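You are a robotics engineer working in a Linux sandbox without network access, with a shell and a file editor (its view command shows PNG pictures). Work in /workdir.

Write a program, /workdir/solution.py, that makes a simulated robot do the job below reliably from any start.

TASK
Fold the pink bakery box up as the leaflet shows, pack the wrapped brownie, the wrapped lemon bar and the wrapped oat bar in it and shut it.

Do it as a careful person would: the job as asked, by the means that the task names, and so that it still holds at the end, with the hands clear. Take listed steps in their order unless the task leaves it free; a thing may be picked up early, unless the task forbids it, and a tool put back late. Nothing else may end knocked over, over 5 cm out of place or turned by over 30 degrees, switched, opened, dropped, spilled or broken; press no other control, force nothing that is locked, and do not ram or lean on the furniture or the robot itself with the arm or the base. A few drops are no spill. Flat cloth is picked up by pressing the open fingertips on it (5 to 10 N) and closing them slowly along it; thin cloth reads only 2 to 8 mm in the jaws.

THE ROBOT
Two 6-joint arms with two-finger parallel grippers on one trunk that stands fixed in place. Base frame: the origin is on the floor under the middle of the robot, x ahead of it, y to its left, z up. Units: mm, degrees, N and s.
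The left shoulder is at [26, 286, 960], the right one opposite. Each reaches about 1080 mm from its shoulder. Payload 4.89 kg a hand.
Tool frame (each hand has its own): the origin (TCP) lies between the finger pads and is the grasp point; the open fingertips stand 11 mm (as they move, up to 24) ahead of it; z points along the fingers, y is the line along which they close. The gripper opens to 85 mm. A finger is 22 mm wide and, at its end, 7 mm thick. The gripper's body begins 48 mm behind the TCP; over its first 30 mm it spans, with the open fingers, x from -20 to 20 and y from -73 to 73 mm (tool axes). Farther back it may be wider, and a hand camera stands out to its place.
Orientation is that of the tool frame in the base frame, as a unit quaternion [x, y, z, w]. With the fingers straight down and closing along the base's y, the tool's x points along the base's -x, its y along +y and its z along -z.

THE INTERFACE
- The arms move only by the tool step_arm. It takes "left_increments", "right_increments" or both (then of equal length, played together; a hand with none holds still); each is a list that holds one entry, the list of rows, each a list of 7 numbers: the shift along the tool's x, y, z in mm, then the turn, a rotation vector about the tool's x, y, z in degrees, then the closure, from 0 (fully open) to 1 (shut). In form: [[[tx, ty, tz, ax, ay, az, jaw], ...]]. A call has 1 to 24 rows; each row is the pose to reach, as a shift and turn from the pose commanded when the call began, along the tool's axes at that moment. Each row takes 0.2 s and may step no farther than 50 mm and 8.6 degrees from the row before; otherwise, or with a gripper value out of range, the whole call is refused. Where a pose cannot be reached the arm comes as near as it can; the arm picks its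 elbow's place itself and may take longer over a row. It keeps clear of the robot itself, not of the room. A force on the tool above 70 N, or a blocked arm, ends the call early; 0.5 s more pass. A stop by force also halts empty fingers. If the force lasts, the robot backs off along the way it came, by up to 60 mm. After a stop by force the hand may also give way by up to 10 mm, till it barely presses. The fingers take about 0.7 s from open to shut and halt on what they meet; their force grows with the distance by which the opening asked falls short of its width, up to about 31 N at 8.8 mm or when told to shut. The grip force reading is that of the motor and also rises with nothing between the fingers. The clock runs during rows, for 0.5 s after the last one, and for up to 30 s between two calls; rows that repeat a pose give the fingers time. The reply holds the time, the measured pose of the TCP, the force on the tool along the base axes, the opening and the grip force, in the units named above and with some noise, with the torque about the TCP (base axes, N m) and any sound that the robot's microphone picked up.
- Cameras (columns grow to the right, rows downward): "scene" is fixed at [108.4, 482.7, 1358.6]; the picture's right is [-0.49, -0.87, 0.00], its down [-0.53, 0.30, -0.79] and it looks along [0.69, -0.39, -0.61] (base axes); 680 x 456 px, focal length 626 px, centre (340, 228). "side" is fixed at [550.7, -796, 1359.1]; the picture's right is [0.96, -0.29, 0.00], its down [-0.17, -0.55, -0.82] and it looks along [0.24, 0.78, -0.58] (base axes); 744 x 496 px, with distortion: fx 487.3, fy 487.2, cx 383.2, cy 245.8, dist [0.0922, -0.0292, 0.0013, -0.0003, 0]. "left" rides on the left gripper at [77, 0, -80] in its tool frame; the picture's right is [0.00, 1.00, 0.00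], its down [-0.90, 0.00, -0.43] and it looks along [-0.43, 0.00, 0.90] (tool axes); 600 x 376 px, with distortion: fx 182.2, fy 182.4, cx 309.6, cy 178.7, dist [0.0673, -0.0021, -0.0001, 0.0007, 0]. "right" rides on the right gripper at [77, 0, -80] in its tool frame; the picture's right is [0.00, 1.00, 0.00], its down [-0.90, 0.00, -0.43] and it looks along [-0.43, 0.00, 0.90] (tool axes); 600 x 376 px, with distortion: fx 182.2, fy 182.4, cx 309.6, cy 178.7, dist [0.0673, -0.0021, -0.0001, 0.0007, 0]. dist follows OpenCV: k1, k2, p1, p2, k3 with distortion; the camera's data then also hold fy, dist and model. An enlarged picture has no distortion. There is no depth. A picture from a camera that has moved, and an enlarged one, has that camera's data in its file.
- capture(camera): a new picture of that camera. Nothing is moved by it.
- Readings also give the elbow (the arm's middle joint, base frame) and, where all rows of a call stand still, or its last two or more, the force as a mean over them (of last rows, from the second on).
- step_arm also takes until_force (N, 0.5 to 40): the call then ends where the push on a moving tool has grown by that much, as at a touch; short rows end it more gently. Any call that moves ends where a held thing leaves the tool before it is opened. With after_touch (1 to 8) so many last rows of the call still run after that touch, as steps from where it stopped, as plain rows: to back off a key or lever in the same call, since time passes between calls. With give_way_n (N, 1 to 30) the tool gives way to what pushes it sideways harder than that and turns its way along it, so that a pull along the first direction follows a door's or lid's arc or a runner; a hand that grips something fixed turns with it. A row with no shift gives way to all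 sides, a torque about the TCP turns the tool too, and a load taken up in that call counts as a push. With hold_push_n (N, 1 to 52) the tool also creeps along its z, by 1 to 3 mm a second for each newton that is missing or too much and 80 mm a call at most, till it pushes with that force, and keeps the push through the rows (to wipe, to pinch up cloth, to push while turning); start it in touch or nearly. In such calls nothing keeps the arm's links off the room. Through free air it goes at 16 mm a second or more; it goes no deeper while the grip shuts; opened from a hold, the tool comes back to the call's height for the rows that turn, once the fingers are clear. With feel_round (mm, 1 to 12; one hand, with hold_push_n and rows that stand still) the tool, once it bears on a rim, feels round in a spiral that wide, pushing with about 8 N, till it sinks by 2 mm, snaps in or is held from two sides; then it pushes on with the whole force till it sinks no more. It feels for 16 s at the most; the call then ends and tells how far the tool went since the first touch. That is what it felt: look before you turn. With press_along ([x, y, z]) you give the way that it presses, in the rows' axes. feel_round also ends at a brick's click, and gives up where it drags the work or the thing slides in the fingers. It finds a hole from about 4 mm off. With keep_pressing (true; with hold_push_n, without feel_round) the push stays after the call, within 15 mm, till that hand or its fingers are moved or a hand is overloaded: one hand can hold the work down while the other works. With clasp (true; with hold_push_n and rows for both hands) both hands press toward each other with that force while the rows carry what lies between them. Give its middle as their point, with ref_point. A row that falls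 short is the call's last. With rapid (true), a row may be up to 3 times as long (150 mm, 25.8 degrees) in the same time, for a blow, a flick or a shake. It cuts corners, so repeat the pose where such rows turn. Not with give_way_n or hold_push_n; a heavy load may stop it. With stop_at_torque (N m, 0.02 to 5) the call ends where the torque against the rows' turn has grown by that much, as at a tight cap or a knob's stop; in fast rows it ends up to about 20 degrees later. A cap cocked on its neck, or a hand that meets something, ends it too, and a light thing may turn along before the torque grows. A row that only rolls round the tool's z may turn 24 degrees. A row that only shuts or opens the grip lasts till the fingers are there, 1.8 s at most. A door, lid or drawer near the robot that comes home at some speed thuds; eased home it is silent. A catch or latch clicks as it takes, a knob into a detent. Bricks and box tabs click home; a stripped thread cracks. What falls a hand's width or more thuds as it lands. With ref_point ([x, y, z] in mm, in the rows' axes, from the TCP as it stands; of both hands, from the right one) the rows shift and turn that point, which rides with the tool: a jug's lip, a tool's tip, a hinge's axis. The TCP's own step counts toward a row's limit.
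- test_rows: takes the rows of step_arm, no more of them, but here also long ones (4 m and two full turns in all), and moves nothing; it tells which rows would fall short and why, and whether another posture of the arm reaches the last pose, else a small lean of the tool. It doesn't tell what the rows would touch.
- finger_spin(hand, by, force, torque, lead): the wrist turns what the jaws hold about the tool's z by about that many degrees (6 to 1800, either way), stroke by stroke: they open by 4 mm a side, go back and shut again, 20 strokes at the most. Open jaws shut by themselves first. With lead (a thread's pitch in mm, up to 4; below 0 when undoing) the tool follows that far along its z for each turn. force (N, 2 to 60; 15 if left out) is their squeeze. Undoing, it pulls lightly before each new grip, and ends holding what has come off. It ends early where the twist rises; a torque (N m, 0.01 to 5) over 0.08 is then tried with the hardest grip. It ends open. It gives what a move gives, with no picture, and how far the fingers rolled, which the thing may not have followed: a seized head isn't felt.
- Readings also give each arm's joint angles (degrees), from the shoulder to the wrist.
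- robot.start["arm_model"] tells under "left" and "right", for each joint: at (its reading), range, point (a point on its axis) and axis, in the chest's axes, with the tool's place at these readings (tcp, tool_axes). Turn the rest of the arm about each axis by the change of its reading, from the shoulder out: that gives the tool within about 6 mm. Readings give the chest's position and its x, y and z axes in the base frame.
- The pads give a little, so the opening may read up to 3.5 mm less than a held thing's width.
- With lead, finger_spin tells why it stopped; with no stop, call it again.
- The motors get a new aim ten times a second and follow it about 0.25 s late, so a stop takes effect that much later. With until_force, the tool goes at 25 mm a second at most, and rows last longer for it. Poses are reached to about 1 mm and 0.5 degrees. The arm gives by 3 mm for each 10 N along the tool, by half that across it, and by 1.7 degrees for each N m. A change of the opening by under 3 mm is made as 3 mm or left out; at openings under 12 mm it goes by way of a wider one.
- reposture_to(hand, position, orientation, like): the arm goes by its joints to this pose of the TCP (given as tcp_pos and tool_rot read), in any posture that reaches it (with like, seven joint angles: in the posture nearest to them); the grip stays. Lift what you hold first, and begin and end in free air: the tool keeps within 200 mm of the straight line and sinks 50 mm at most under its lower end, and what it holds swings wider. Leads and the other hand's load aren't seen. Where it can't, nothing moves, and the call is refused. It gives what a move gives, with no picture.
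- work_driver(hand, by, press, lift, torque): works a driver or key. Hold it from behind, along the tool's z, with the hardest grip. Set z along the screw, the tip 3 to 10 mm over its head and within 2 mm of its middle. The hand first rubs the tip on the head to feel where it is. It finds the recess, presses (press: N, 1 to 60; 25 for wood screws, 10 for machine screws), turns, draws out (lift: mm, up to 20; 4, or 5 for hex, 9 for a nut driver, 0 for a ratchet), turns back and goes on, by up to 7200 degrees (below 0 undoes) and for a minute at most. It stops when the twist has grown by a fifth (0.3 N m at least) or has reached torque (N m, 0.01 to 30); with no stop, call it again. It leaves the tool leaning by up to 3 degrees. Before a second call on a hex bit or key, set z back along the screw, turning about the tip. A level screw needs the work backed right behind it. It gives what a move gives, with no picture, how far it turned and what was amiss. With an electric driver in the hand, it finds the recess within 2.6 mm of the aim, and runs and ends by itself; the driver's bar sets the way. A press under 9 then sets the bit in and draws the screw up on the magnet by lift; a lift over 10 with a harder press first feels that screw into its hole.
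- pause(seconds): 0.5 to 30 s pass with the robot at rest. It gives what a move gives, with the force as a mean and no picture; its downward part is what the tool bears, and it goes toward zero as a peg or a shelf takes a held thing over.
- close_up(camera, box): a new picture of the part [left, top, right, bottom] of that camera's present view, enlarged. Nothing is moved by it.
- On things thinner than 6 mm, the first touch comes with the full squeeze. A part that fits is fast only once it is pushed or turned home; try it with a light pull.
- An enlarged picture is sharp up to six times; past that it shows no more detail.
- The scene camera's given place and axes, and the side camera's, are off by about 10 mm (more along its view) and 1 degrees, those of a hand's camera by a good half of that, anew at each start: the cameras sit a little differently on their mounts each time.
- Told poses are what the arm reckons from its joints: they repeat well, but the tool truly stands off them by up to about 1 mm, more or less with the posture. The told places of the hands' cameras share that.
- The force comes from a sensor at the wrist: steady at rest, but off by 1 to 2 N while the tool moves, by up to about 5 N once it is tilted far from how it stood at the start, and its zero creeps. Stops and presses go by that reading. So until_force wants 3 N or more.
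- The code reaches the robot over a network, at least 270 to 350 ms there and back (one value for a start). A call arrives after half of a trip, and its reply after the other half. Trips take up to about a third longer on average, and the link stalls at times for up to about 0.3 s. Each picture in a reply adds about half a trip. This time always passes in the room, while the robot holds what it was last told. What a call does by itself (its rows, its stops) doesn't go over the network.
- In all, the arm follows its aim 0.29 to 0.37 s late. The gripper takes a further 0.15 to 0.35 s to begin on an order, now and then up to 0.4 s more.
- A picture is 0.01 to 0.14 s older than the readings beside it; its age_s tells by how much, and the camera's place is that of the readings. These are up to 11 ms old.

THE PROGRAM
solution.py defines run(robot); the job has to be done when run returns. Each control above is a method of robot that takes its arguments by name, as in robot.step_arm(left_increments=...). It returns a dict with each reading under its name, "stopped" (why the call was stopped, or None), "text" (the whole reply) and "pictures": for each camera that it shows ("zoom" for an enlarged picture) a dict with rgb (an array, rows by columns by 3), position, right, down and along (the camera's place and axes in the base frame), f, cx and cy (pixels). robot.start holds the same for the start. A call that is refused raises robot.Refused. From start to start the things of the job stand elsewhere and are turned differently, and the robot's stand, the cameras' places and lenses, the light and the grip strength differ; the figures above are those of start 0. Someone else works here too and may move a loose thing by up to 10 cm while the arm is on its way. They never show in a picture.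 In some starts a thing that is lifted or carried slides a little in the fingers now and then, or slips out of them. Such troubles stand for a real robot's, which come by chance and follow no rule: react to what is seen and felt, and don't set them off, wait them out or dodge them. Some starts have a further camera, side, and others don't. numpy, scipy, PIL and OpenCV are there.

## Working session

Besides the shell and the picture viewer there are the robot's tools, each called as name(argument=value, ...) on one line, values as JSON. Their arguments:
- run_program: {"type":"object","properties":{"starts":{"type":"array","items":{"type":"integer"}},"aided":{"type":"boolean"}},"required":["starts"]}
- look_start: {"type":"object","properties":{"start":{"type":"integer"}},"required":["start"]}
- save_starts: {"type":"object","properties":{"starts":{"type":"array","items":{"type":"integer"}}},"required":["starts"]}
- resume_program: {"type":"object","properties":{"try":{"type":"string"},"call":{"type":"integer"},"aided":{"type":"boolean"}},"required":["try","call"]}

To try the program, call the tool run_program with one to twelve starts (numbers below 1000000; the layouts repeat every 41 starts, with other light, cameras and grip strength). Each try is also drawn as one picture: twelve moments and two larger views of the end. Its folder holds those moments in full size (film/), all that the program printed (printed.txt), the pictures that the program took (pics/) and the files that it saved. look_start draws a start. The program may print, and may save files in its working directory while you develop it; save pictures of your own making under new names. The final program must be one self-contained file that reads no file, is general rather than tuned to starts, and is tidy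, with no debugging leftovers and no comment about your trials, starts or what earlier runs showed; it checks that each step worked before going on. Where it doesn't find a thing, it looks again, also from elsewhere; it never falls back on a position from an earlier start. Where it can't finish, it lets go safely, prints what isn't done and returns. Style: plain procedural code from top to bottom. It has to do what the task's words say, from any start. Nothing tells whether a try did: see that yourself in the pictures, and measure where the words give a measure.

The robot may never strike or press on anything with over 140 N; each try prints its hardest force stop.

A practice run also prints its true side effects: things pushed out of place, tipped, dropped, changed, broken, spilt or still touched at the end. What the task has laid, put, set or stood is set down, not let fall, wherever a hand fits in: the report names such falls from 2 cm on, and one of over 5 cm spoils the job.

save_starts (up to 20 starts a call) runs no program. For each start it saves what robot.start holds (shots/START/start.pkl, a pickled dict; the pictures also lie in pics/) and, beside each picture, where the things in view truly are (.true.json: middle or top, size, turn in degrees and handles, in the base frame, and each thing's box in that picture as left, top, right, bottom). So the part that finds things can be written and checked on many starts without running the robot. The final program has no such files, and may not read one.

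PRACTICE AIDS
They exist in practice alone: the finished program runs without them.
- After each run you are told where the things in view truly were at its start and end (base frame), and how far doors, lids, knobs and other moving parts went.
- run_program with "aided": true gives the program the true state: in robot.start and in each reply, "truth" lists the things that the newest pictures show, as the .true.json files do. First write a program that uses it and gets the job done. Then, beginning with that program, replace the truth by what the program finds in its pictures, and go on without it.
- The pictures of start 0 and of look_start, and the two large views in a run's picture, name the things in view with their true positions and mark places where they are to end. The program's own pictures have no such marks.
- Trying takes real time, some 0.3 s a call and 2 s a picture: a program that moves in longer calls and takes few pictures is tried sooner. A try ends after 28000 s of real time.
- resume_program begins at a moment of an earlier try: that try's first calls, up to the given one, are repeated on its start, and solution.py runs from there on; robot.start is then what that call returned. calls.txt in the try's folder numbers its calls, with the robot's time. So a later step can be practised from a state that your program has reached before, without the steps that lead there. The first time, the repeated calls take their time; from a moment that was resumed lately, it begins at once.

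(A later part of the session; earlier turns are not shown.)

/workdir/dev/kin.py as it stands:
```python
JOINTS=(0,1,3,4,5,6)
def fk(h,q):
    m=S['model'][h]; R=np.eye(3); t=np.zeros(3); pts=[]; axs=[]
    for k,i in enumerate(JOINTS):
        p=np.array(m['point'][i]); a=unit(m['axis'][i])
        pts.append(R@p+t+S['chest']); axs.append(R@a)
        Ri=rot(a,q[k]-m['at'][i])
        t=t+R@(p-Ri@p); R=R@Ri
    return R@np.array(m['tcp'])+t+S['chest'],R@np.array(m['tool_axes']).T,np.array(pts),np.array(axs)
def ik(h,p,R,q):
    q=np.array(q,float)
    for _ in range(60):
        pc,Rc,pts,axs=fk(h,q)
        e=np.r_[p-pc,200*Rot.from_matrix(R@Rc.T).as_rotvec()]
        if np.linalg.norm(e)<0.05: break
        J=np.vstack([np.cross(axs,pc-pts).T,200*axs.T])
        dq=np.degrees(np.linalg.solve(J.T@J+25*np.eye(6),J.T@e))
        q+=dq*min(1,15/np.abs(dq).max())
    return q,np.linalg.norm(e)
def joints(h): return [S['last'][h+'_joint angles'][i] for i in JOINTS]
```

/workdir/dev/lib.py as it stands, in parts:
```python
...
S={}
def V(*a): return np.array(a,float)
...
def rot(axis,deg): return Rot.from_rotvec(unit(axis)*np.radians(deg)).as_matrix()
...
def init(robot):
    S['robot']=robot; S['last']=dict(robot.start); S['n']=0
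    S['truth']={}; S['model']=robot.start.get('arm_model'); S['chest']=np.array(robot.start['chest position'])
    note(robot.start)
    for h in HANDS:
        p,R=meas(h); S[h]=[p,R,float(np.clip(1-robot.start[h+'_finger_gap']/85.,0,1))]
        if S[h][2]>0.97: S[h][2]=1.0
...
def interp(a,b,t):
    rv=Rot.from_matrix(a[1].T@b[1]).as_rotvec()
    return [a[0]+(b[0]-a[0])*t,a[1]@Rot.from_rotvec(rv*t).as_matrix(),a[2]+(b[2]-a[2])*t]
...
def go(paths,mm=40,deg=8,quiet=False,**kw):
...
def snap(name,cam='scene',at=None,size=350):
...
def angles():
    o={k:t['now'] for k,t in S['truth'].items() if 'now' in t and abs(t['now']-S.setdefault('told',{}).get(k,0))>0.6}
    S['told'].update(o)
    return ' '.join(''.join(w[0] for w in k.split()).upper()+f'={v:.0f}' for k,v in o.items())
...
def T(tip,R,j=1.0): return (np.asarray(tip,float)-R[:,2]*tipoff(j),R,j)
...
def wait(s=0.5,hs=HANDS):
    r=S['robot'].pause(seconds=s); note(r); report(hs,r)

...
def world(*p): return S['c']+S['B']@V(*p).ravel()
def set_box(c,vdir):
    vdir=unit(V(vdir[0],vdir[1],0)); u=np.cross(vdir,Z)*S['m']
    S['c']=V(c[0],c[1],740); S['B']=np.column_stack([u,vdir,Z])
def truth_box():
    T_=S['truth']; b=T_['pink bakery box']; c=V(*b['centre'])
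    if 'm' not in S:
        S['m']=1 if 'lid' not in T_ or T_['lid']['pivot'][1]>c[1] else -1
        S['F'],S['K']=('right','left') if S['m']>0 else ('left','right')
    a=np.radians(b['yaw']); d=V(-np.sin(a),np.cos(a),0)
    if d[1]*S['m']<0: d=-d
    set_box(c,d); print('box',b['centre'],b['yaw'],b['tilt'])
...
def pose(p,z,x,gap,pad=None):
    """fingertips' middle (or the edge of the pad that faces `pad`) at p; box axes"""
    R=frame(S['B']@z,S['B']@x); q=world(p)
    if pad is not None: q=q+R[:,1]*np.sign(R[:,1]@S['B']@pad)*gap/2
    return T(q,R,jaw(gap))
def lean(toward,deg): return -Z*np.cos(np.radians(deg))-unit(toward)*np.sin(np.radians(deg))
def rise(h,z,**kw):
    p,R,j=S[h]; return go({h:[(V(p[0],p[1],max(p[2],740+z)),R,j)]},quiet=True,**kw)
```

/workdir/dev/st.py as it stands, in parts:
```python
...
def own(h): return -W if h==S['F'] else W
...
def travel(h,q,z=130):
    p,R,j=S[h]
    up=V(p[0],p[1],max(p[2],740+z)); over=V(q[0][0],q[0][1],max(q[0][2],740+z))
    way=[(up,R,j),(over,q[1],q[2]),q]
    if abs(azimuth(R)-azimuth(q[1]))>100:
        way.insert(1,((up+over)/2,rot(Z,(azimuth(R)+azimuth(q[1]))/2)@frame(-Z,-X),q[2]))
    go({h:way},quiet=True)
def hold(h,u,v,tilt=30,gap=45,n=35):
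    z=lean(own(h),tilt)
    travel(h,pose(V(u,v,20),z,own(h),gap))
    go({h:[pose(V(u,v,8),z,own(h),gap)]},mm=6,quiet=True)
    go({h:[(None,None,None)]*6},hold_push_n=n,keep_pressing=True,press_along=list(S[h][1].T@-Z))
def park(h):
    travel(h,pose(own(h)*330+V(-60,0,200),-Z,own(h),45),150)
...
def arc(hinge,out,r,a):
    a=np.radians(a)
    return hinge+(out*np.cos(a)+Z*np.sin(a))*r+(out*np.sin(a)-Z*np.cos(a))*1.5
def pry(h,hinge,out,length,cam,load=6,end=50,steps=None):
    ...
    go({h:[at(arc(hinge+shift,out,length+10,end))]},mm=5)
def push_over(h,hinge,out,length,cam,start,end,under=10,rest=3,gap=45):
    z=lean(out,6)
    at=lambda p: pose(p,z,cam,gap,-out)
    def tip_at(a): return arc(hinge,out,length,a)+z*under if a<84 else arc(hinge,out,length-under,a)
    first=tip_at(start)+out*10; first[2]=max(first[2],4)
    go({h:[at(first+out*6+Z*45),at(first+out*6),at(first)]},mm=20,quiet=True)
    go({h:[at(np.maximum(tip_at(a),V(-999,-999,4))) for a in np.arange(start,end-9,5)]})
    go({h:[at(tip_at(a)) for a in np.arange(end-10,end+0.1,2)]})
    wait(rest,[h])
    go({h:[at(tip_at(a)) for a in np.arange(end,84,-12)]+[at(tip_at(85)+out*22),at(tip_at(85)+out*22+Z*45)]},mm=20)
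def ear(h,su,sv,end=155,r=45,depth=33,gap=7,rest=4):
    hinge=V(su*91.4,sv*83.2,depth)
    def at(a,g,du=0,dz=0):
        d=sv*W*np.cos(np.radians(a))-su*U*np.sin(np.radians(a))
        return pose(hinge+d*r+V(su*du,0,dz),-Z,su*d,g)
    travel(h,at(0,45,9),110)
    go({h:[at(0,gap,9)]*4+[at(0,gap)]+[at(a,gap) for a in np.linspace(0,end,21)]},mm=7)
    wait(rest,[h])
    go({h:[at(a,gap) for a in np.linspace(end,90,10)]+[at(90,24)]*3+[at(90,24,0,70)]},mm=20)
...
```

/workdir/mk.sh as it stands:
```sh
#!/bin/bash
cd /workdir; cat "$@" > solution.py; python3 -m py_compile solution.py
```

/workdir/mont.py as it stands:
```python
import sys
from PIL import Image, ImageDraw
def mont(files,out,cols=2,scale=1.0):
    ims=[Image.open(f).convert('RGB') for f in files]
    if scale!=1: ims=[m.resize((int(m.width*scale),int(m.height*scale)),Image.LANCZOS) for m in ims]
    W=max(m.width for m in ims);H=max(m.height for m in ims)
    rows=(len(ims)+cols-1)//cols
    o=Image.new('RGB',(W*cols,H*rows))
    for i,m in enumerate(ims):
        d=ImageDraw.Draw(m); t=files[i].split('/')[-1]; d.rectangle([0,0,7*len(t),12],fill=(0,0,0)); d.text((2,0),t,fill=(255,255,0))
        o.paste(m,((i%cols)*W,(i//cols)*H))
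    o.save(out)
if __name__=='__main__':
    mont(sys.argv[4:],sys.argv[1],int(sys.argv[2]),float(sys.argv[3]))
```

resume_program(try="018_start14", call=112, aided=true)

```text
start 14: the program ran to its end; ended at 333 s after 16 calls; force stops 0; side effects: bake box is still touched; picture: runs/019_start14/film.png
truly, at the start (base frame, mm): pink bakery box middle [758.0, -124.0, 741.0], turned 4.0 degrees; wrapped brownie middle [796.0, -482.0, 749.0], turned -5.0 degrees; pink bakery box inside top [758.0, -122.0, 743.0], turned 4.0 degrees; wrapped lemon bar middle [932.0, -378.0, 749.0], turned 97.0 degrees; wrapped oat bar middle [790.0, 288.0, 749.0], turned 134.0 degrees; pink bakery box left lid wing middle [633.0, 92.0, 741.0], turned to 0.0 degrees (shut 90.0, open 0.0); pink bakery box lid middle [741.0, 97.0, 741.0], turned to 0.0 degrees (shut 90.0, open 0.0); pink bakery box left back ear middle [632.0, -21.0, 741.0], turned to 0.0 degrees (shut 90.0, open 0.0); pink bakery box lid flap middle [733.0, 200.0, 741.0], turned to 0.0 degrees (shut 90.0, open 0.0); pink bakery box back wall middle [749.0, -11.0, 741.0], turned to -0.0 degrees (shut 90.0, open 0.0); pink bakery box left front ear middle [649.0, -245.0, 741.0], turned to -0.0 degrees (shut 90.0, open 0.0); pink bakery box right lid wing middle [848.0, 108.0, 741.0], turned to 0.0 degrees (shut 90.0, open 0.0); pink bakery box inner wall middle [772.0, -296.0, 741.0], turned to -0.0 degrees (shut 90.0, open 0.0); pink bakery box left side middle [640.0, -133.0, 741.0], turned to 0.0 degrees (shut 90.0, open 0.0); pink bakery box wall top middle [769.0, -267.0, 741.0], turned to -0.0 degrees (shut 90.0, open 0.0); pink bakery box right back ear middle [867.0, -3.0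, 741.0], turned to 0.0 degrees (shut 90.0, open 0.0)
truly, at the end (base frame, mm): pink bakery box middle [721.0, -104.0, 741.0], turned 2.0 degrees; wrapped brownie middle [796.0, -482.0, 749.0], turned -5.0 degrees; pink bakery box inside top [721.0, -102.0, 743.0], turned 2.0 degrees; wrapped lemon bar middle [932.0, -378.0, 749.0], turned 97.0 degrees; wrapped oat bar middle [790.0, 288.0, 749.0], turned 134.0 degrees; pink bakery box inner wall middle [725.0, -213.0, 815.0], turned to 3.8 degrees (shut 90.0, open 0.0); pink bakery box left back ear middle [651.0, -21.0, 772.0], turned to 86.8 degrees (shut 90.0, open 0.0); pink bakery box back wall middle [716.0, 10.0, 741.0], turned to 0.0 degrees (shut 90.0, open 0.0); pink bakery box right back ear middle [784.0, -16.0, 772.0], turned to 86.4 degrees (shut 90.0, open 0.0); pink bakery box wall top middle [725.0, -222.0, 787.0], turned to 52.0 degrees (shut 90.0, open 0.0); pink bakery box left side middle [625.0, -107.0, 768.0], turned to 81.7 degrees (shut 90.0, open 0.0); pink bakery box right side middle [816.0, -100.0, 768.0], turned to 81.0 degrees (shut 90.0, open 0.0); pink bakery box front wall middle [724.0, -206.0, 763.0], turned to 52.3 degrees (shut 90.0, open 0.0); pink bakery box left front ear middle [657.0, -189.0, 772.0], turned to 90.5 degrees (shut 90.0, open 0.0); pink bakery box right front ear middle [790.0, -186.0, 772.0], turned to 86.7 degrees (shut 90.0, open 0.0); pink bakery box lid middle [712.0, 118.0, 741.0], turned to -0.0 degrees (shut 90.0, open 0.0)
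truly, parts that move: pink bakery box left lid wing turns from 90 (shut) to 0 (open) degrees: 0 at the start, 0 to 0 on the way, 0 at the end; pink bakery box lid turns from 90 (shut) to 0 (open) degrees: 0 at the start, 0 to 0 on the way, -0 at the end; pink bakery box left back ear turns from 90 (shut) to 0 (open) degrees: 0 at the start, 0 to 86.9 on the way, 86.8 at the end; pink bakery box lid flap turns from 90 (shut) to 0 (open) degrees: 0 at the start, 0 to 0 on the way, 0 at the end; pink bakery box back wall turns from 90 (shut) to 0 (open) degrees: -0 at the start, -0 to -0 on the way, 0 at the end; pink bakery box left front ear turns from 90 (shut) to 0 (open) degrees: -0 at the start, -0 to 99.9 on the way, 90.5 at the end; pink bakery box right lid wing turns from 90 (shut) to 0 (open) degrees: 0 at the start, 0 to 0 on the way, 0 at the end; pink bakery box inner wall turns from 90 (shut) to 0 (open) degrees: -0 at the start, -0.5 to 17.2 on the way, 3.8 at the end
[3 t=310.1] R tip=[-0.2, -101.1, 62.7] e=[-0.0, 0.2, 0.8]/0.3 F=[2.3, -2.7, 0.0] g=29.6  IW=2 WT=30 FW=85 LBE=87 RBE=86 LS=82 RS=81 LFE=90 RFE=89
[6 t=313.9] R tip=[-0.2, -89.6, 61.5] e=[-0.2, -0.2, 2.7]/0.2 F=[-0.3, -2.9, 6.4] g=30.1  IW=5 WT=45 FW=92 LFE=100 RFE=99
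[7 t=316.9] R tip=[0.7, -83.4, 52.3] e=[0.7, -0.5, 3.4]/0.2 F=[-0.2, -0.3, 6.1] g=28.0  WT=45 LFE=98 RFE=98
[9 t=320.1] R tip=[0.7, -80.6, 47.5] e=[0.6, 0.4, 5.5]/0.3 F=[-0.3, -0.3, 10.0] g=25.3  IW=11 WT=52 RS=81 LFE=100 RFE=99
[10 t=322.6] R tip=[0.6, -79.4, 44.7] e=[0.5, 1.1, 12.7]/0.3 F=[-4.7, 0.7, 25.8] g=25.9  IW=14 WT=54
[11 t=324.4] R tip=[1.1, -78.4, 41.3] e=[0.9, 2.1, 19.3]/0.4 F=[-5.6, 1.6, 36.2] g=28.8  IW=17 WT=56 LS=83 RS=83
[12 t=326.1] R tip=[1.5, -80.0, 21.9] e=[1.3, 1.1, 9.9]/0.3 F=[-0.7, 0.6, 18.9] g=35.5  IW=13 WT=89 FW=88 LS=90 RS=90 LFE=96 RFE=95
[13 t=328.3] R tip=[1.7, -82.7, 20.8] e=[1.5, 0.6, 8.8]/0.4 F=[-1.0, 1.4, 16.2] g=36.5  WT=93 FW=85 LFE=90 RFE=89
[15 t=331.4] R tip=[-0.8, -83.2, 98.8] e=[-0.8, 0.0, -11.2]/0.1 F=[-0.7, 0.0, -0.6] g=32.0 stopped in row 8 (right hand): the held thing left the tool; the commanded pose is now the measured one IW=4 WT=54 FW=56 LS=82 RS=81 RFE=87
[16 t=332.6] R tip=[-0.0, -82.6, 110.2] e=[-0.1, 0.6, 0.2]/0.2 F=[-0.3, 0.5, -0.9] g=28.8  WT=52 FW=52
box [721.0, -104.0, 741.0] 2.0 0
```

```bash
cd /workdir; python3 mont.py pics/m.png 4 0.7 runs/019_start14/s0*.png
```

```text
(no output)
```

View /workdir/pics/m.png

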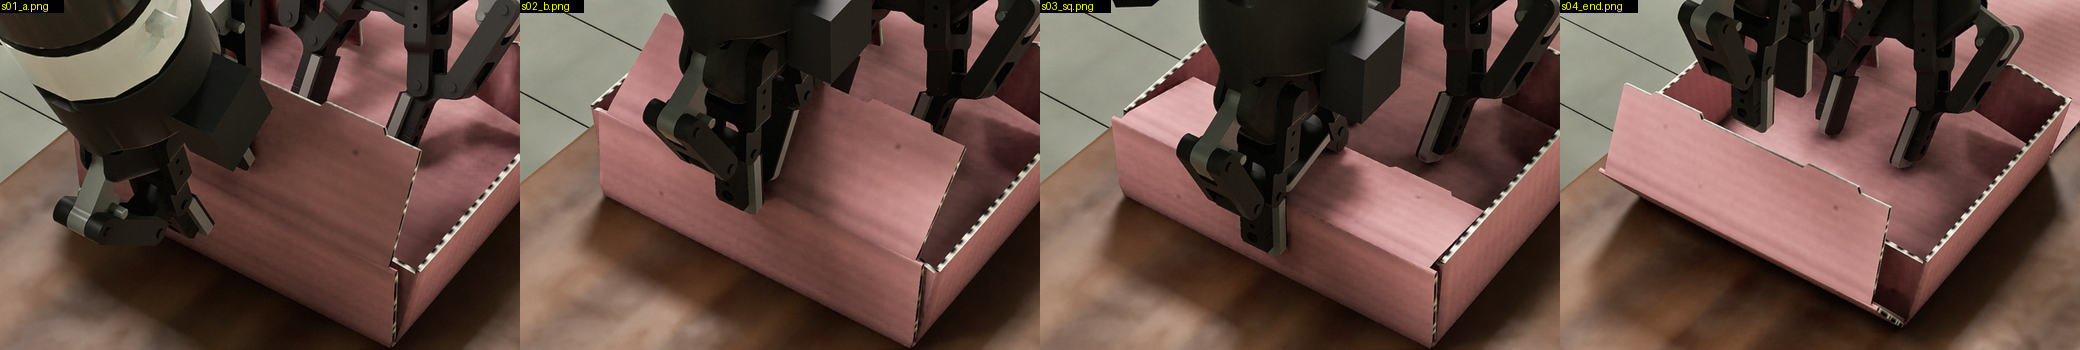

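```bash
cd /workdir; cat > dev/r.py <<'E'
def run(robot):
    init(robot); S['m']=1; S['F'],S['K']=F,K='right','left'; set_box(V(720,-103.5,0),rot(Z,2)@Y)
    at=lambda u,z,tilt,g: pose(V(u,-83.3,z),lean(-U,tilt),-U,g)
    go({F:[at(0,19,0,15)]*4+[at(-35,18,25,15)]},mm=5,deg=4)
    top=lambda z: pose(V(48,-82,z),lean(W,10),W,0)
    travel(K,top(75),110)
    snap('a','side',world(0,-80,60),300)
    go({K:[top(50)]},mm=2,until_force=5)
    for n in (12,24):
        go({K:[(None,None,None)]*8},hold_push_n=n,keep_pressing=True,press_along=list(S[K][1].T@-Z))
    go({F:[at(-35,18,25,0)]*6})
    snap('b','side',world(0,-80,40),250)
    go({F:[at(-35,18,25,30)]*5})
    rise(K,120)
    snap('end','side',world(0,-50,20),300); print(angles()); truth_box()
E
./mk.sh dev/lib.py dev/kin.py dev/st.py dev/r.py
```

```text
(no output)
```

resume_program(try="016_start14", call=122, aided=true)

```text
start 14: the program ran to its end; ended at 347 s after 12 calls; force stops 0; side effects: none; picture: runs/020_start14/film.png
truly, at the start (base frame, mm): pink bakery box middle [758.0, -124.0, 741.0], turned 4.0 degrees; wrapped brownie middle [796.0, -482.0, 749.0], turned -5.0 degrees; pink bakery box inside top [758.0, -122.0, 743.0], turned 4.0 degrees; wrapped lemon bar middle [932.0, -378.0, 749.0], turned 97.0 degrees; wrapped oat bar middle [790.0, 288.0, 749.0], turned 134.0 degrees; pink bakery box left lid wing middle [633.0, 92.0, 741.0], turned to 0.0 degrees (shut 90.0, open 0.0); pink bakery box lid middle [741.0, 97.0, 741.0], turned to 0.0 degrees (shut 90.0, open 0.0); pink bakery box left back ear middle [632.0, -21.0, 741.0], turned to 0.0 degrees (shut 90.0, open 0.0); pink bakery box lid flap middle [733.0, 200.0, 741.0], turned to 0.0 degrees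 (shut 90.0, open 0.0); pink bakery box back wall middle [749.0, -11.0, 741.0], turned to -0.0 degrees (shut 90.0, open 0.0); pink bakery box left front ear middle [649.0, -245.0, 741.0], turned to -0.0 degrees (shut 90.0, open 0.0); pink bakery box right lid wing middle [848.0, 108.0, 741.0], turned to 0.0 degrees (shut 90.0, open 0.0); pink bakery box inner wall middle [772.0, -296.0, 741.0], turned to -0.0 degrees (shut 90.0, open 0.0); pink bakery box left side middle [640.0, -133.0, 741.0], turned to 0.0 degrees (shut 90.0, open 0.0); pink bakery box wall top middle [769.0, -267.0, 741.0], turned to -0.0 degrees (shut 90.0, open 0.0); pink bakery box right back ear middle [867.0, -3.0, 741.0], turned to 0.0 degrees (shut 90.0, open 0.0)
truly, at the end (base frame, mm): pink bakery box middle [723.0, -105.0, 742.0], turned 1.0 degrees; wrapped brownie middle [796.0, -482.0, 749.0], turned -5.0 degrees; pink bakery box inside top [723.0, -103.0, 743.0], turned 1.0 degrees; wrapped lemon bar middle [932.0, -378.0, 749.0], turned 97.0 degrees; wrapped oat bar middle [790.0, 288.0, 749.0], turned 134.0 degrees; pink bakery box left front ear middle [662.0, -189.0, 769.0], turned to 89.6 degrees (shut 90.0, open 0.0); pink bakery box inner wall middle [724.0, -185.0, 770.0], turned to 98.6 degrees (shut 90.0, open 0.0); pink bakery box front wall middle [724.0, -192.0, 768.0], turned to 89.5 degrees (shut 90.0, open 0.0); pink bakery box wall top middle [724.0, -188.0, 795.0], turned to 80.5 degrees (shut 90.0, open 0.0); pink bakery box right front ear middle [787.0, -188.0, 769.0], turned to 89.6 degrees (shut 90.0, open 0.0); pink bakery box left side middle [631.0, -106.0, 768.0], turned to 88.7 degrees (shut 90.0, open 0.0); pink bakery box right side middle [816.0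, -104.0, 768.0], turned to 88.7 degrees (shut 90.0, open 0.0); pink bakery box left back ear middle [660.0, -21.0, 769.0], turned to 86.8 degrees (shut 90.0, open 0.0); pink bakery box right back ear middle [785.0, -19.0, 769.0], turned to 86.3 degrees (shut 90.0, open 0.0); pink bakery box back wall middle [722.0, 8.0, 742.0], turned to -0.1 degrees (shut 90.0, open 0.0); pink bakery box lid middle [721.0, 116.0, 741.0], turned to 0.1 degrees (shut 90.0, open 0.0)
truly, parts that move: pink bakery box left lid wing turns from 90 (shut) to 0 (open) degrees: 0 at the start, 0 to 0 on the way, 0 at the end; pink bakery box lid turns from 90 (shut) to 0 (open) degrees: 0 at the start, -0.6 to 0.1 on the way, 0.1 at the end; pink bakery box left back ear turns from 90 (shut) to 0 (open) degrees: 0 at the start, 0 to 86.9 on the way, 86.8 at the end; pink bakery box lid flap turns from 90 (shut) to 0 (open) degrees: 0 at the start, 0 to 0 on the way, 0 at the end; pink bakery box back wall turns from 90 (shut) to 0 (open) degrees: -0 at the start, -1.7 to -0 on the way, -0.1 at the end; pink bakery box left front ear turns from 90 (shut) to 0 (open) degrees: -0 at the start, -0 to 97.9 on the way, 89.6 at the end; pink bakery box right lid wing turns from 90 (shut) to 0 (open) degrees: 0 at the start, 0 to 0 on the way, 0 at the end; pink bakery box inner wall turns from 90 (shut) to 0 (open) degrees: -0 at the start, -1.5 to 121.4 on the way, 98.6 at the end
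[2 t=327.7] R tip=[-34.6, -81.6, 16.3] e=[0.4, 1.5, -1.6]/0.8 F=[2.5, 3.2, 1.4] g=15.2  IW=121 FW=90 WT=50 LFE=90 RFE=90 LBE=87 RBE=86 LS=88 RS=88
[6 t=333.0] L tip=[46.7, -82.1, 59.0] e=[-1.3, -0.4, 9.0]/0.6 F=[0.6, 0.0, 1.5] g=0.0 stopped in row 3 (left hand): the force on the tool changed by as much as was asked; the commanded pose now li IW=119 WT=51
[7 t=335.6] L tip=[46.9, -82.4, 58.6] e=[0.1, -0.2, -0.4]/0.4 F=[-2.0, 1.3, 11.8] g=0.0  
[8 t=338.1] L tip=[46.9, -83.2, 57.1] e=[0.0, -0.7, -1.5]/0.2 F=[-5.5, 4.3, 23.2] g=0.0  IW=106 FW=89 WT=65 BW=-1
[9 t=340.7] R tip=[-34.0, -84.3, 16.0] e=[1.0, -1.1, -2.0]/0.9 F=[4.2, -4.7, 0.6] g=9.6  IW=111 WT=69
[11 t=344.8] R tip=[-34.9, -82.5, 15.9] e=[0.2, 0.5, -2.1]/0.9 F=[-0.7, 0.5, 0.3] g=30.1 heard: click, click IW=99 WT=80 LS=89 RS=89
BW=-0
box [723.0, -105.0, 742.0] 1.0 0
```

```bash
cd /workdir; python3 - <<'E'
s=open('dev/st.py').read()
a=s.index('def push_over'); b=s.index('def ear(')
s=s[:a]+'''def push_over(h,hinge,out,length,cam,start,end,under=10,rest=3,gap=45,late_gap=25,fine=2):
    z=lean(out,6)
    at=lambda p,g=gap: pose(p,z,cam,g,-out)
    def tip_at(a):
        p=arc(hinge,out,length,a)+z*under if a<84 else arc(hinge,out,length-under,a)
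        p[2]=max(p[2],2.5); return p
    on=lambda a: at(tip_at(a),np.interp(a,[60,110],[gap,late_gap]))
    first=tip_at(start)+out*10
    go({h:[at(first+out*6+Z*45),at(first+out*6),at(first)]},mm=20,quiet=True)
    go({h:[on(a) for a in np.arange(start,end-9,5)]+[on(a) for a in np.arange(end-10,end+0.1,fine)]},mm=12)
    wait(rest,[h])
    back=min(85,end-45)
    go({h:[on(a) for a in np.arange(end,back,-12)]+[at(tip_at(back)+out*22,late_gap),at(tip_at(back)+out*22+Z*55,late_gap)]},mm=20)
'''+s[b:]
s+='''
def lift_lid(h,end=40):
    hinge=V(0,86.6,1.5)
    def at(a,g,up=0):
        R=rot(U,a); return pose(hinge+R@(V(0,302.7,22+up)-hinge),R@-Z,-U,g)
    travel(h,at(0,40),110)
    go({h:[at(0,0)]*6})
    go({h:[at(a,0) for a in np.arange(3,end+1,3)]})
    wait(2,[h])
    go({h:[at(a,0) for a in np.arange(end,19,-4)]+[at(20,40)]*5+[at(20,40,50)]},mm=20)
'''
open('dev/st.py','w').write(s)
E
cat > dev/r.py <<'E'
def run(robot):
    init(robot); S['m']=1; S['F'],S['K']=F,K='right','left'; set_box(V(723,-105,0),rot(Z,0.8)@Y)
    park(K)
    for su in (-1,1):
        hold(F,-su*20,190)
        pry(K,V(su*87.1,250,1.5),su*U,44.4,W)
        push_over(K,V(su*87.1,255,1.5),su*U,44.4,W,19,168,rest=8)
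    snap('wings','side',world(0,200,20),400); truth_box()
    park(K); hold(F,0,175)
    pry(K,V(0,302.7,1.5),W,44.3,-U)
    push_over(K,V(0,302.7,1.5),W,44.3,-U,19,182,rest=10,late_gap=20)
    snap('flap','side',world(0,200,20),400); truth_box()
    hold(F,0,0)
    lift_lid(K)
    snap('lift','side',world(0,200,20),400); truth_box()
    travel(K,pose(V(0,320,130),lean(W,6),-U,70,-W))
    push_over(K,V(0,86.6,1.5),W,216,-U,14,96,under=16,rest=8,gap=70,late_gap=70)
    snap('up','side',world(0,100,80),500); truth_box()
E
./mk.sh dev/lib.py dev/kin.py dev/st.py dev/r.py; tail -1 runs/020_start14/calls.txt
```

```text
134 346.3 s close_up
```

resume_program(try="020_start14", call=134, aided=true)

```text
start 14: the program ran to its end; ended at 557 s after 69 calls; force stops 0; side effects: bake box is still touched; picture: runs/021_start14/film.png
truly, at the start (base frame, mm): pink bakery box middle [758.0, -124.0, 741.0], turned 4.0 degrees; wrapped brownie middle [796.0, -482.0, 749.0], turned -5.0 degrees; pink bakery box inside top [758.0, -122.0, 743.0], turned 4.0 degrees; wrapped lemon bar middle [932.0, -378.0, 749.0], turned 97.0 degrees; wrapped oat bar middle [790.0, 288.0, 749.0], turned 134.0 degrees; pink bakery box left lid wing middle [633.0, 92.0, 741.0], turned to 0.0 degrees (shut 90.0, open 0.0); pink bakery box lid middle [741.0, 97.0, 741.0], turned to 0.0 degrees (shut 90.0, open 0.0); pink bakery box left back ear middle [632.0, -21.0, 741.0], turned to 0.0 degrees (shut 90.0, open 0.0); pink bakery box lid flap middle [733.0, 200.0, 741.0], turned to 0.0 degrees (shut 90.0, open 0.0); pink bakery box back wall middle [749.0, -11.0, 741.0], turned to -0.0 degrees (shut 90.0, open 0.0); pink bakery box left front ear middle [649.0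, -245.0, 741.0], turned to -0.0 degrees (shut 90.0, open 0.0); pink bakery box right lid wing middle [848.0, 108.0, 741.0], turned to 0.0 degrees (shut 90.0, open 0.0); pink bakery box inner wall middle [772.0, -296.0, 741.0], turned to -0.0 degrees (shut 90.0, open 0.0); pink bakery box left side middle [640.0, -133.0, 741.0], turned to 0.0 degrees (shut 90.0, open 0.0); pink bakery box wall top middle [769.0, -267.0, 741.0], turned to -0.0 degrees (shut 90.0, open 0.0); pink bakery box right back ear middle [867.0, -3.0, 741.0], turned to 0.0 degrees (shut 90.0, open 0.0)
truly, at the end (base frame, mm): pink bakery box middle [725.0, -105.0, 741.0], turned 0.0 degrees; wrapped brownie middle [796.0, -482.0, 749.0], turned -5.0 degrees; pink bakery box inside top [725.0, -103.0, 743.0], turned 0.0 degrees; wrapped lemon bar middle [932.0, -378.0, 749.0], turned 97.0 degrees; wrapped oat bar middle [790.0, 288.0, 749.0], turned 134.0 degrees; pink bakery box inner wall middle [725.0, -185.0, 770.0], turned to 98.7 degrees (shut 90.0, open 0.0); pink bakery box front wall middle [725.0, -192.0, 768.0], turned to 89.5 degrees (shut 90.0, open 0.0); pink bakery box wall top middle [725.0, -189.0, 795.0], turned to 80.4 degrees (shut 90.0, open 0.0); pink bakery box right side middle [817.0, -105.0, 768.0], turned to 88.7 degrees (shut 90.0, open 0.0); pink bakery box left side middle [633.0, -106.0, 768.0], turned to 88.7 degrees (shut 90.0, open 0.0); pink bakery box right front ear middle [788.0, -188.0, 769.0], turned to 89.6 degrees (shut 90.0, open 0.0); pink bakery box right back ear middle [787.0, -20.0, 769.0], turned to 86.3 degrees (shut 90.0, open 0.0); pink bakery box left back ear middle [661.0, -21.0, 769.0], turned to 86.7 degrees (shut 90.0, open 0.0);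 pink bakery box back wall middle [724.0, 8.0, 746.0], turned to 9.0 degrees (shut 90.0, open 0.0); pink bakery box lid flap middle [723.0, 187.0, 793.0], turned to 103.5 degrees (shut 90.0, open 0.0); pink bakery box right lid wing middle [810.0, 116.0, 782.0], turned to 91.1 degrees (shut 90.0, open 0.0)
truly, parts that move: pink bakery box left lid wing turns from 90 (shut) to 0 (open) degrees: 0 at the start, 0 to 158.8 on the way, 83.7 at the end; pink bakery box lid turns from 90 (shut) to 0 (open) degrees: 0 at the start, -1.6 to 9.7 on the way, -1 at the end; pink bakery box left back ear turns from 90 (shut) to 0 (open) degrees: 0 at the start, 0 to 86.8 on the way, 86.7 at the end; pink bakery box lid flap turns from 90 (shut) to 0 (open) degrees: 0 at the start, 0 to 172 on the way, 103.5 at the end; pink bakery box back wall turns from 90 (shut) to 0 (open) degrees: -0 at the start, -1.7 to 9 on the way, 9 at the end; pink bakery box left front ear turns from 90 (shut) to 0 (open) degrees: -0 at the start, -0 to 90 on the way, 89.6 at the end; pink bakery box right lid wing turns from 90 (shut) to 0 (open) degrees: 0 at the start, 0 to 163.6 on the way, 91.1 at the end; pink bakery box inner wall turns from 90 (shut) to 0 (open) degrees: -0 at the start, -0 to 121.4 on the way, 98.7 at the end
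-20.4, 15.9, 65.2]/0.1 F=[1.6, -0.4, -0.9] g=44.5 stopped in row 3 (right hand): the held thing left the tool; the commanded pose is now the measured one 
[40 t=460.8] R tip=[1.0, 175.3, 7.2] e=[1.1, 0.1, -0.9]/0.8 F=[-3.2, -0.4, 34.7] g=46.7  
[42 t=467.2] L tip=[-0.9, 330.3, 2.3] e=[-0.9, -1.2, 2.5]/0.3 F=[0.3, -0.2, 1.6] g=44.8 stopped in row 7 (left hand): the force on the tool changed by as much as was asked; the commanded pose now li 
floor -0.036987766719047244
[44 t=471.2] L tip=[-0.6, 324.6, 2.5] e=[-0.5, 6.0, -0.1]/0.5 F=[-0.8, 2.1, 1.0] g=45.1 stopped in row 9 (left hand): the force on the tool changed by as much as was asked; the commanded pose now li 
edge 0.14085883222622897
[45 t=473.2] L tip=[0.3, 323.4, 2.3] e=[0.2, 4.5, -0.3]/0.5 F=[-2.1, 13.1, 0.7] g=46.7  
[46 t=478.2] L tip=[0.1, 309.4, 34.6] e=[-0.1, 3.0, 2.1]/0.6 F=[-2.5, 8.4, 4.5] g=46.4  LF=46
[47 t=480.0] L tip=[0.3, 316.6, 44.7] e=[0.2, 0.1, -0.0]/0.3 F=[0.1, -0.6, 0.0] g=44.8  LF=20
[49 t=487.9] L tip=[0.4, 270.3, 29.7] e=[0.3, 0.2, 1.4]/0.4 F=[-0.7, 1.8, 2.8] g=20.8  LF=129
[50 t=491.5] L tip=[0.3, 258.8, 7.6] e=[0.2, 0.3, 4.1]/0.4 F=[-0.6, 0.8, 9.7] g=20.8  LF=172
[51 t=502.4] L tip=[0.3, 258.8, 7.6] e=[0.2, 0.3, 4.1]/0.5 F=[-0.3, 0.5, 9.7] g=20.8  
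[52 t=506.2] L tip=[0.4, 319.5, 91.4] e=[0.3, 0.2, -0.2]/0.3 F=[0.4, -0.6, -0.3] g=20.0  LF=84
box [724.0, -105.0, 742.0] 0.0 0
[54 t=508.3] R tip=[-3.5, 175.7, 84.5] e=[-3.3, 175.8, 64.5]/1.0 F=[1.8, 0.1, -0.1] g=44.5 stopped in row 3 (right hand): the held thing left the tool; the commanded pose is now the measured one 
[57 t=514.9] R tip=[1.2, 0.2, 7.2] e=[1.4, 0.1, -0.9]/0.7 F=[-2.8, -0.9, 34.2] g=46.7  
[59 t=518.8] L tip=[-0.4, 302.5, 22.3] e=[-0.4, -0.2, 0.3]/0.2 F=[0.6, 0.8, -0.1] g=3.2  LF=90
[60 t=522.4] L tip=[-1.0, 241.5, 153.0] e=[-0.9, -0.1, -0.4]/0.3 F=[1.7, -1.1, -3.6] g=3.2  L=10 LF=87
[61 t=525.2] L tip=[-0.9, 241.5, 153.0] e=[-0.9, -0.1, -0.4]/0.3 F=[0.6, -1.3, -3.4] g=3.2  
[62 t=529.1] L tip=[-1.3, 265.6, 141.8] e=[-1.4, 0.0, 0.2]/0.2 F=[-1.0, 0.5, -0.6] g=40.0  BW=8 LF=90
box [724.0, -105.0, 741.0] 0.0 0
[66 t=540.3] L tip=[-1.8, 119.9, 193.2] e=[-1.9, -0.2, -0.2]/0.4 F=[0.7, -0.8, 0.3] g=70.1  BW=9 L=-1
[67 t=543.5] L tip=[-2.1, 32.3, 204.5] e=[-2.2, -0.1, 0.3]/0.4 F=[0.7, -0.3, 0.4] g=70.1  
[68 t=552.4] L tip=[-2.0, 32.6, 204.7] e=[-2.1, 0.2, 0.5]/0.4 F=[0.7, -0.4, 0.4] g=70.1  
[69 t=556.6] L tip=[-1.6, 209.6, 211.7] e=[-1.7, 0.3, 0.5]/0.4 F=[0.6, -0.7, 0.5] g=70.1  LF=104
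box [725.0, -105.0, 741.0] 0.0 0
```

```bash
cd /workdir; grep -E "LW=|floor|edge" runs/021_start14/printed.txt | cut -c1-100,160-200 | head -20; python3 mont.py pics/m.png 4 0.7 runs/021_start14/s0*.png; grep -n close_up runs/021_start14/calls.txt | tail -4
```

```text
floor -1.23928573610959
edge -1.4703538058896015
[11 t=377.2] L tip=[-92.0, 250.4, 32.3] e=[-2.6, 0.4, 0.9]/0.7 F=[-10.2, 1.0, 3.4] g=46.4  LLW=43
[12 t=379.0] L tip=[-99.0, 249.8, 44.0] e=[0.4, -0.2, 0.4]/0.2 F=[-0.1, -0.7, -0.5] g=44.8  LLW=18
[14 t=387.0] L tip=[-51.9, 254.4, 31.1] e=[-0.0, -0.4, 2.5]/0.4 F=[-2.0, -1.5, 4.2] g=25.6  LLW=124
[15 t=390.0] L tip=[-40.0, 254.4, 15.4] e=[1.2, -0.5, 3.9]/0.4 F=[-0.2, -1.3, 4.2] g=25.3  LLW=158
[16 t=398.9] L tip=[-40.0, 254.5, 15.1] e=[1.2, -0.4, 3.6]/0.4 F=[0.3, -1.7, 3.7] g=25.3  LLW=159
[17 t=402.3] L tip=[-100.3, 255.2, 92.6] e=[0.9, 0.3, 0.6]/0.2 F=[0.2, -0.5, -0.2] g=25.3  LLW=84
floor -0.0499181095209984
edge 2.9662961925164097
[26 t=420.2] L tip=[110.3, 250.0, 4.3] e=[4.1, 0.1, 1.7]/0.5 F=[13.1, -1.1, 0.2] g=47.2  RLW=3
[27 t=425.1] L tip=[96.2, 250.5, 34.4] e=[2.4, 0.6, 1.8]/0.7 F=[8.6, -0.5, 2.4] g=46.4  RLW=47
[28 t=426.9] L tip=[103.3, 250.2, 44.7] e=[-0.5, 0.2, -0.1]/0.2 F=[-0.1, -0.2, -0.1] g=45.1  RLW=20
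[30 t=434.8] L tip=[53.5, 255.5, 29.9] e=[1.5, 0.6, 1.4]/0.6 F=[4.3, 0.7, 1.8] g=26.4  RLW=130
[31 t=437.7] L tip=[41.8, 255.5, 13.7] e=[0.4, 0.5, 2.3]/0.5 F=[0.7, 1.1, 3.8] g=25.9  RLW=163
[33 t=450.0] L tip=[101.1, 255.1, 92.4] e=[-0.0, 0.1, 0.4]/0.3 F=[0.3, -0.2, 0.0] g=24.8  RLW=91
floor -0.036987766719047244
edge 0.14085883222622897
168:168 450.9 s close_up
186:186 506.5 s close_up
196:196 529.4 s close_up
203:203 557.1 s close_up
```

View /workdir/pics/m.png

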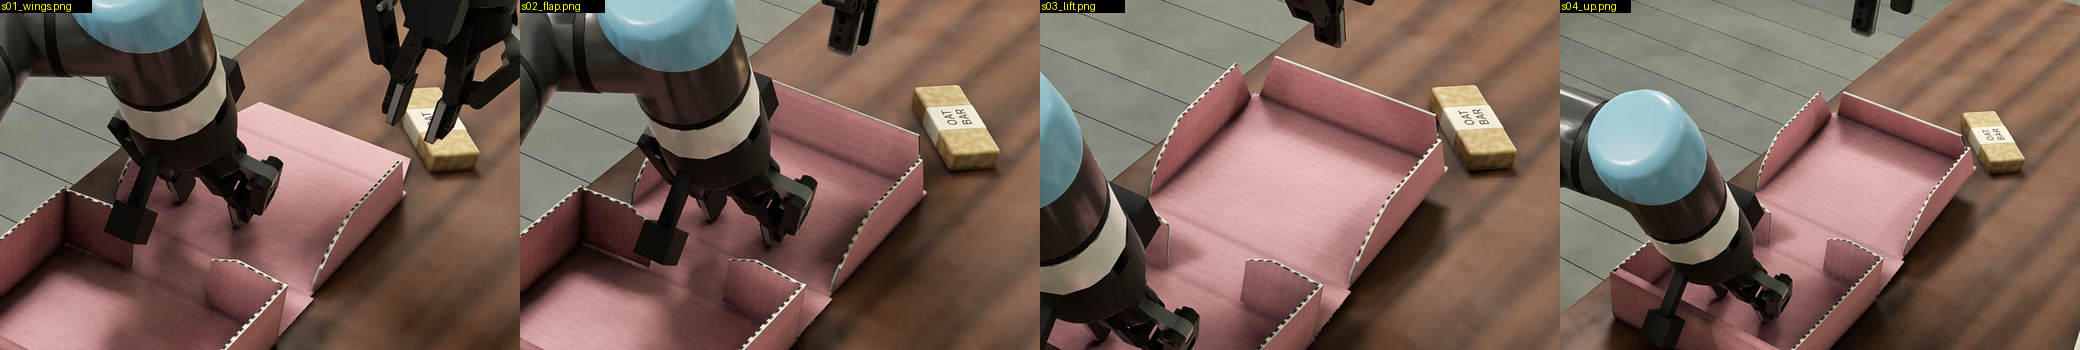

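```bash
cd /workdir; cat > dev/r.py <<'E'
def run(robot):
    init(robot); S['m']=1; S['F'],S['K']=F,K='right','left'; set_box(V(725,-105,0),rot(Z,0.3)@Y)
    travel(K,pose(V(0,325,130),lean(W,6),-U,70,-W))
    push_over(K,V(0,86.6,1.5),W,217,-U,7,100,under=16,rest=8,gap=70,late_gap=70)
    snap('up','side',world(0,100,80),500); truth_box()
    at=lambda p,g=70: pose(p,lean(W,6),-U,g,-W)
    first=lambda a: arc(V(0,86.6,1.5),W,217,a)+lean(W,6)*16
    go({K:[at(first(45)+W*30+Z*60),at(first(45)+W*10)]+[at(first(a)) for a in np.arange(45,91,5)]},mm=15)
    second=lambda l: arc(V(0,86.6,54.5),W,148,90+l)
    go({K:[at(second(l)) for l in np.arange(3,16,3)]})
    travel(F,pose(V(0,-93,6),lean(-W,25),-W,0),110)
    snap('back','side',world(0,0,80),400)
    for lo,hi in ((15,33),(33,45),(45,57),(57,69),(69,78),(78,84),(84,93)):
        go({K:[at(second(l)) for l in np.arange(lo+3,hi+1,3)]})
        if hi in (45,69,78,93): snap(f'l{hi}','side',world(0,0,60),330)
    go({K:[at(second(93)+Z*30)]},mm=5)
    rise(K,200); rise(F,100)
    snap('end','side',world(0,0,60),330); print(angles()); wait(10); snap('end','side',world(0,0,60),330); print(angles()); truth_box()
E
sed -i 's/travel(F,pose(V(0,-93,6),lean(-W,25),-W,0),110)/travel(F,pose(V(0,-101,10),lean(-W,25),-W,0),80)/' dev/r.py
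./mk.sh dev/lib.py dev/kin.py dev/st.py dev/r.py
```

```text
(no output)
```

resume_program(try="021_start14", call=203, aided=true)

```text
start 14: the program crashed; ended at 598 s after 12 calls; force stops 1, the hardest at 70 N; side effects: none; picture: runs/022_start14/film.png
truly, at the start (base frame, mm): pink bakery box middle [758.0, -124.0, 741.0], turned 4.0 degrees; wrapped brownie middle [796.0, -482.0, 749.0], turned -5.0 degrees; pink bakery box inside top [758.0, -122.0, 743.0], turned 4.0 degrees; wrapped lemon bar middle [932.0, -378.0, 749.0], turned 97.0 degrees; wrapped oat bar middle [790.0, 288.0, 749.0], turned 134.0 degrees; pink bakery box left lid wing middle [633.0, 92.0, 741.0], turned to 0.0 degrees (shut 90.0, open 0.0); pink bakery box lid middle [741.0, 97.0, 741.0], turned to 0.0 degrees (shut 90.0, open 0.0); pink bakery box left back ear middle [632.0, -21.0, 741.0], turned to 0.0 degrees (shut 90.0, open 0.0); pink bakery box lid flap middle [733.0, 200.0, 741.0], turned to 0.0 degrees (shut 90.0, open 0.0); pink bakery box back wall middle [749.0, -11.0, 741.0], turned to -0.0 degrees (shut 90.0, open 0.0); pink bakery box left front ear middle [649.0, -245.0, 741.0], turned to -0.0 degrees (shut 90.0, open 0.0); pink bakery box right lid wing middle [848.0, 108.0, 741.0], turned to 0.0 degrees (shut 90.0, open 0.0); pink bakery box inner wall middle [772.0, -296.0, 741.0], turned to -0.0 degrees (shut 90.0, open 0.0); pink bakery box left side middle [640.0, -133.0, 741.0], turned to 0.0 degrees (shut 90.0, open 0.0); pink bakery box wall top middle [769.0, -267.0, 741.0], turned to -0.0 degrees (shut 90.0, open 0.0); pink bakery box right back ear middle [867.0, -3.0, 741.0], turned to 0.0 degrees (shut 90.0, open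 0.0)
truly, at the end (base frame, mm): pink bakery box middle [720.0, -165.0, 741.0], turned 5.0 degrees; wrapped brownie middle [796.0, -482.0, 749.0], turned -5.0 degrees; pink bakery box inside top [720.0, -164.0, 743.0], turned 5.0 degrees; wrapped lemon bar middle [932.0, -378.0, 749.0], turned 97.0 degrees; wrapped oat bar middle [790.0, 288.0, 749.0], turned 134.0 degrees; pink bakery box inner wall middle [726.0, -245.0, 768.0], turned to 85.7 degrees (shut 90.0, open 0.0); pink bakery box front wall middle [727.0, -252.0, 768.0], turned to 89.5 degrees (shut 90.0, open 0.0); pink bakery box wall top middle [727.0, -249.0, 794.0], turned to 93.5 degrees (shut 90.0, open 0.0); pink bakery box right front ear middle [789.0, -244.0, 768.0], turned to 89.6 degrees (shut 90.0, open 0.0); pink bakery box right side middle [811.0, -158.0, 768.0], turned to 89.8 degrees (shut 90.0, open 0.0); pink bakery box left side middle [629.0, -173.0, 768.0], turned to 89.8 degrees (shut 90.0, open 0.0); pink bakery box right back ear middle [775.0, -75.0, 768.0], turned to 86.2 degrees (shut 90.0, open 0.0); pink bakery box left back ear middle [651.0, -85.0, 768.0], turned to 86.3 degrees (shut 90.0, open 0.0); pink bakery box back wall middle [711.0, -57.0, 757.0], turned to 35.4 degrees (shut 90.0, open 0.0); pink bakery box right lid wing middle [791.0, 29.0, 837.0], turned to 91.1 degrees (shut 90.0, open 0.0); pink bakery box lid middle [704.0, 31.0, 818.0], turned to -1.0 degrees (shut 90.0, open 0.0)
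truly, parts that move: pink bakery box left lid wing turns from 90 (shut) to 0 (open) degrees: 0 at the start, 0 to 83.7 on the way, 83.7 at the end; pink bakery box lid turns from 90 (shut) to 0 (open) degrees: 0 at the start, -2.1 to 12.9 on the way, -1 at the end; pink bakery box left back ear turns from 90 (shut) to 0 (open) degrees: 0 at the start, 0 to 86.9 on the way, 86.3 at the end; pink bakery box lid flap turns from 90 (shut) to 0 (open) degrees: 0 at the start, 0 to 172 on the way, 103.9 at the end; pink bakery box back wall turns from 90 (shut) to 0 (open) degrees: -0 at the start, -0.1 to 90.5 on the way, 35.4 at the end; pink bakery box left front ear turns from 90 (shut) to 0 (open) degrees: -0 at the start, -0 to 89.6 on the way, 89.6 at the end; pink bakery box right lid wing turns from 90 (shut) to 0 (open) degrees: 0 at the start, 0 to 163.6 on the way, 91.1 at the end; pink bakery box inner wall turns from 90 (shut) to 0 (open) degrees: -0 at the start, -0 to 98.7 on the way, 85.7 at the end
[4 t=567.5] L tip=[0.0, 145.3, 184.7] e=[0.1, 0.5, 0.4]/0.2 F=[0.3, 0.7, 0.6] g=70.1  IW=99 FW=90 WT=80 RS=89 LS=89 RFE=90 LFE=90 RBE=86 LBE=87 BW=54 LF=104 L=13 RLW=91 LLW=84
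[5 t=571.6] L tip=[-0.4, 19.3, 204.0] e=[-0.4, 1.0, 0.6]/0.2 F=[1.1, 0.7, 0.3] g=70.1  RBE=90 BW=90 L=12
[6 t=580.7] L tip=[-0.4, 19.3, 204.2] e=[-0.4, 1.0, 0.8]/0.2 F=[1.0, 0.6, 0.2] g=70.1  
[7 t=584.9] L tip=[0.0, 197.7, 221.8] e=[0.0, -0.1, 0.7]/0.2 F=[0.7, -0.8, 0.1] g=70.1  RBE=86 BW=40
box [725.0, -105.0, 741.0] 0.0 0
[10 t=591.8] L tip=[-0.6, 79.6, 204.4] e=[-0.6, -0.2, 0.4]/0.3 F=[0.7, -0.4, 0.2] g=70.1  
[11 t=593.5] L tip=[-0.5, 51.4, 206.6] e=[-0.5, -0.2, 0.3]/0.3 F=[0.4, -0.6, 0.1] g=70.1  L=-0
[12 t=595.4] L tip=[-0.3, 14.8, 201.8] e=[-0.3, -0.1, 0.3]/0.3 F=[0.6, -0.4, 0.1] g=70.1  
[13 t=598.1] R tip=[-1.1, -101.2, 7.0] e=[-1.1, 0.1, -2.8]/0.8 F=[0.6, 0.4, -0.1] g=0.0 stops so far: 1, the hardest at 70 N | stopped in row 7 (right hand): the force on the tool passed its limit at 70 N (the readings are from after the IW=86 WT=94 RS=90 LS=90 BW=35
Traceback (most recent call last):
  File "solution.py", line 274, in run
    travel(F,pose(V(0,-101,10),lean(-W,25),-W,0),80)
    ~~~~~~^^^^^^^^^^^^^^^^^^^^^^^^^^^^^^^^^^^^^^^^^^
  File "solution.py", line 164, in travel
    go({h:way},quiet=True)
    ~~^^^^^^^^^^^^^^^^^^^^
  File "solution.py", line 63, in go
    if r['stopped'] and 'passed its limit' in r['text']: raise RuntimeError('force: '+extra(r))
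                                                         ^^^^^^^^^^^^^^^^^^^^^^^^^^^^^^^^^^^^^^
RuntimeError: force: stops so far: 1, the hardest at 70 N | stopped in row 7 (right hand): the force on the tool passed its limit at 70 N (the readings are from after the
```

```bash
cd /workdir; python3 - <<'E'
s=open('dev/st.py').read()
a=s.index('def hold'); b=s.index('def park')
s=s[:a]+'''def hold(h,u,v,z0=3,tilt=30,gap=45,n=35):
    z=lean(own(h),tilt)
    travel(h,pose(V(u,v,z0+17),z,own(h),gap))
    go({h:[pose(V(u,v,z0+5),z,own(h),gap)]},mm=6,quiet=True)
    go({h:[(None,None,None)]*6},hold_push_n=n,keep_pressing=True,press_along=list(S[h][1].T@-Z))
'''+s[b:]
open('dev/st.py','w').write(s)
E
cat > dev/r.py <<'E'
def run(robot):
    init(robot); S['m']=1; S['F'],S['K']=F,K='right','left'; set_box(V(725,-105,0),rot(Z,0.3)@Y)
    hold(F,0,-75,56,n=20)
    at=lambda p,t=45: pose(p,lean(W,t),-W,0)
    first=lambda a: at(arc(V(0,86.6,1.5),W,193,a)+arc(V(0,0,0),W,0,a)*5)
    go({K:[(S[K][0]+V(0,160,30),None,None)]},quiet=True)
    travel(K,at(V(0,330,60)),200)
    go({K:[first(a) for a in np.arange(15,91,5)]},mm=15)
    snap('back','side',world(0,0,80),400)
    second=lambda l: at(arc(V(0,86.6,54.5),W,140,90+l)+arc(V(0,0,0),W,0,90+l)*np.interp(l,[0,45,90],[5,0,2]),np.interp(l,[30,80],[45,25]))
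    for lo,hi in ((0,33),(33,45),(45,60),(60,69),(69,78),(78,84),(84,93)):
        go({K:[second(l) for l in np.arange(lo+3,hi+1,3)]})
        if hi in (45,60,78,93): snap(f'l{hi}','side',world(0,0,60),330)
        if hi==60: go({F:[(S[F][0]+V(0,-25,25),None,None),(S[F][0]+V(0,-90,50),None,None)]},mm=10,quiet=True)
    go({K:[(S[K][0]+Z*30,None,None)]},mm=5)
    rise(K,200)
    snap('end','side',world(0,0,60),330); print(angles()); wait(10); snap('end','side',world(0,0,60),330); print(angles()); truth_box()
E
./mk.sh dev/lib.py dev/kin.py dev/st.py dev/r.py
```

```text
(no output)
```

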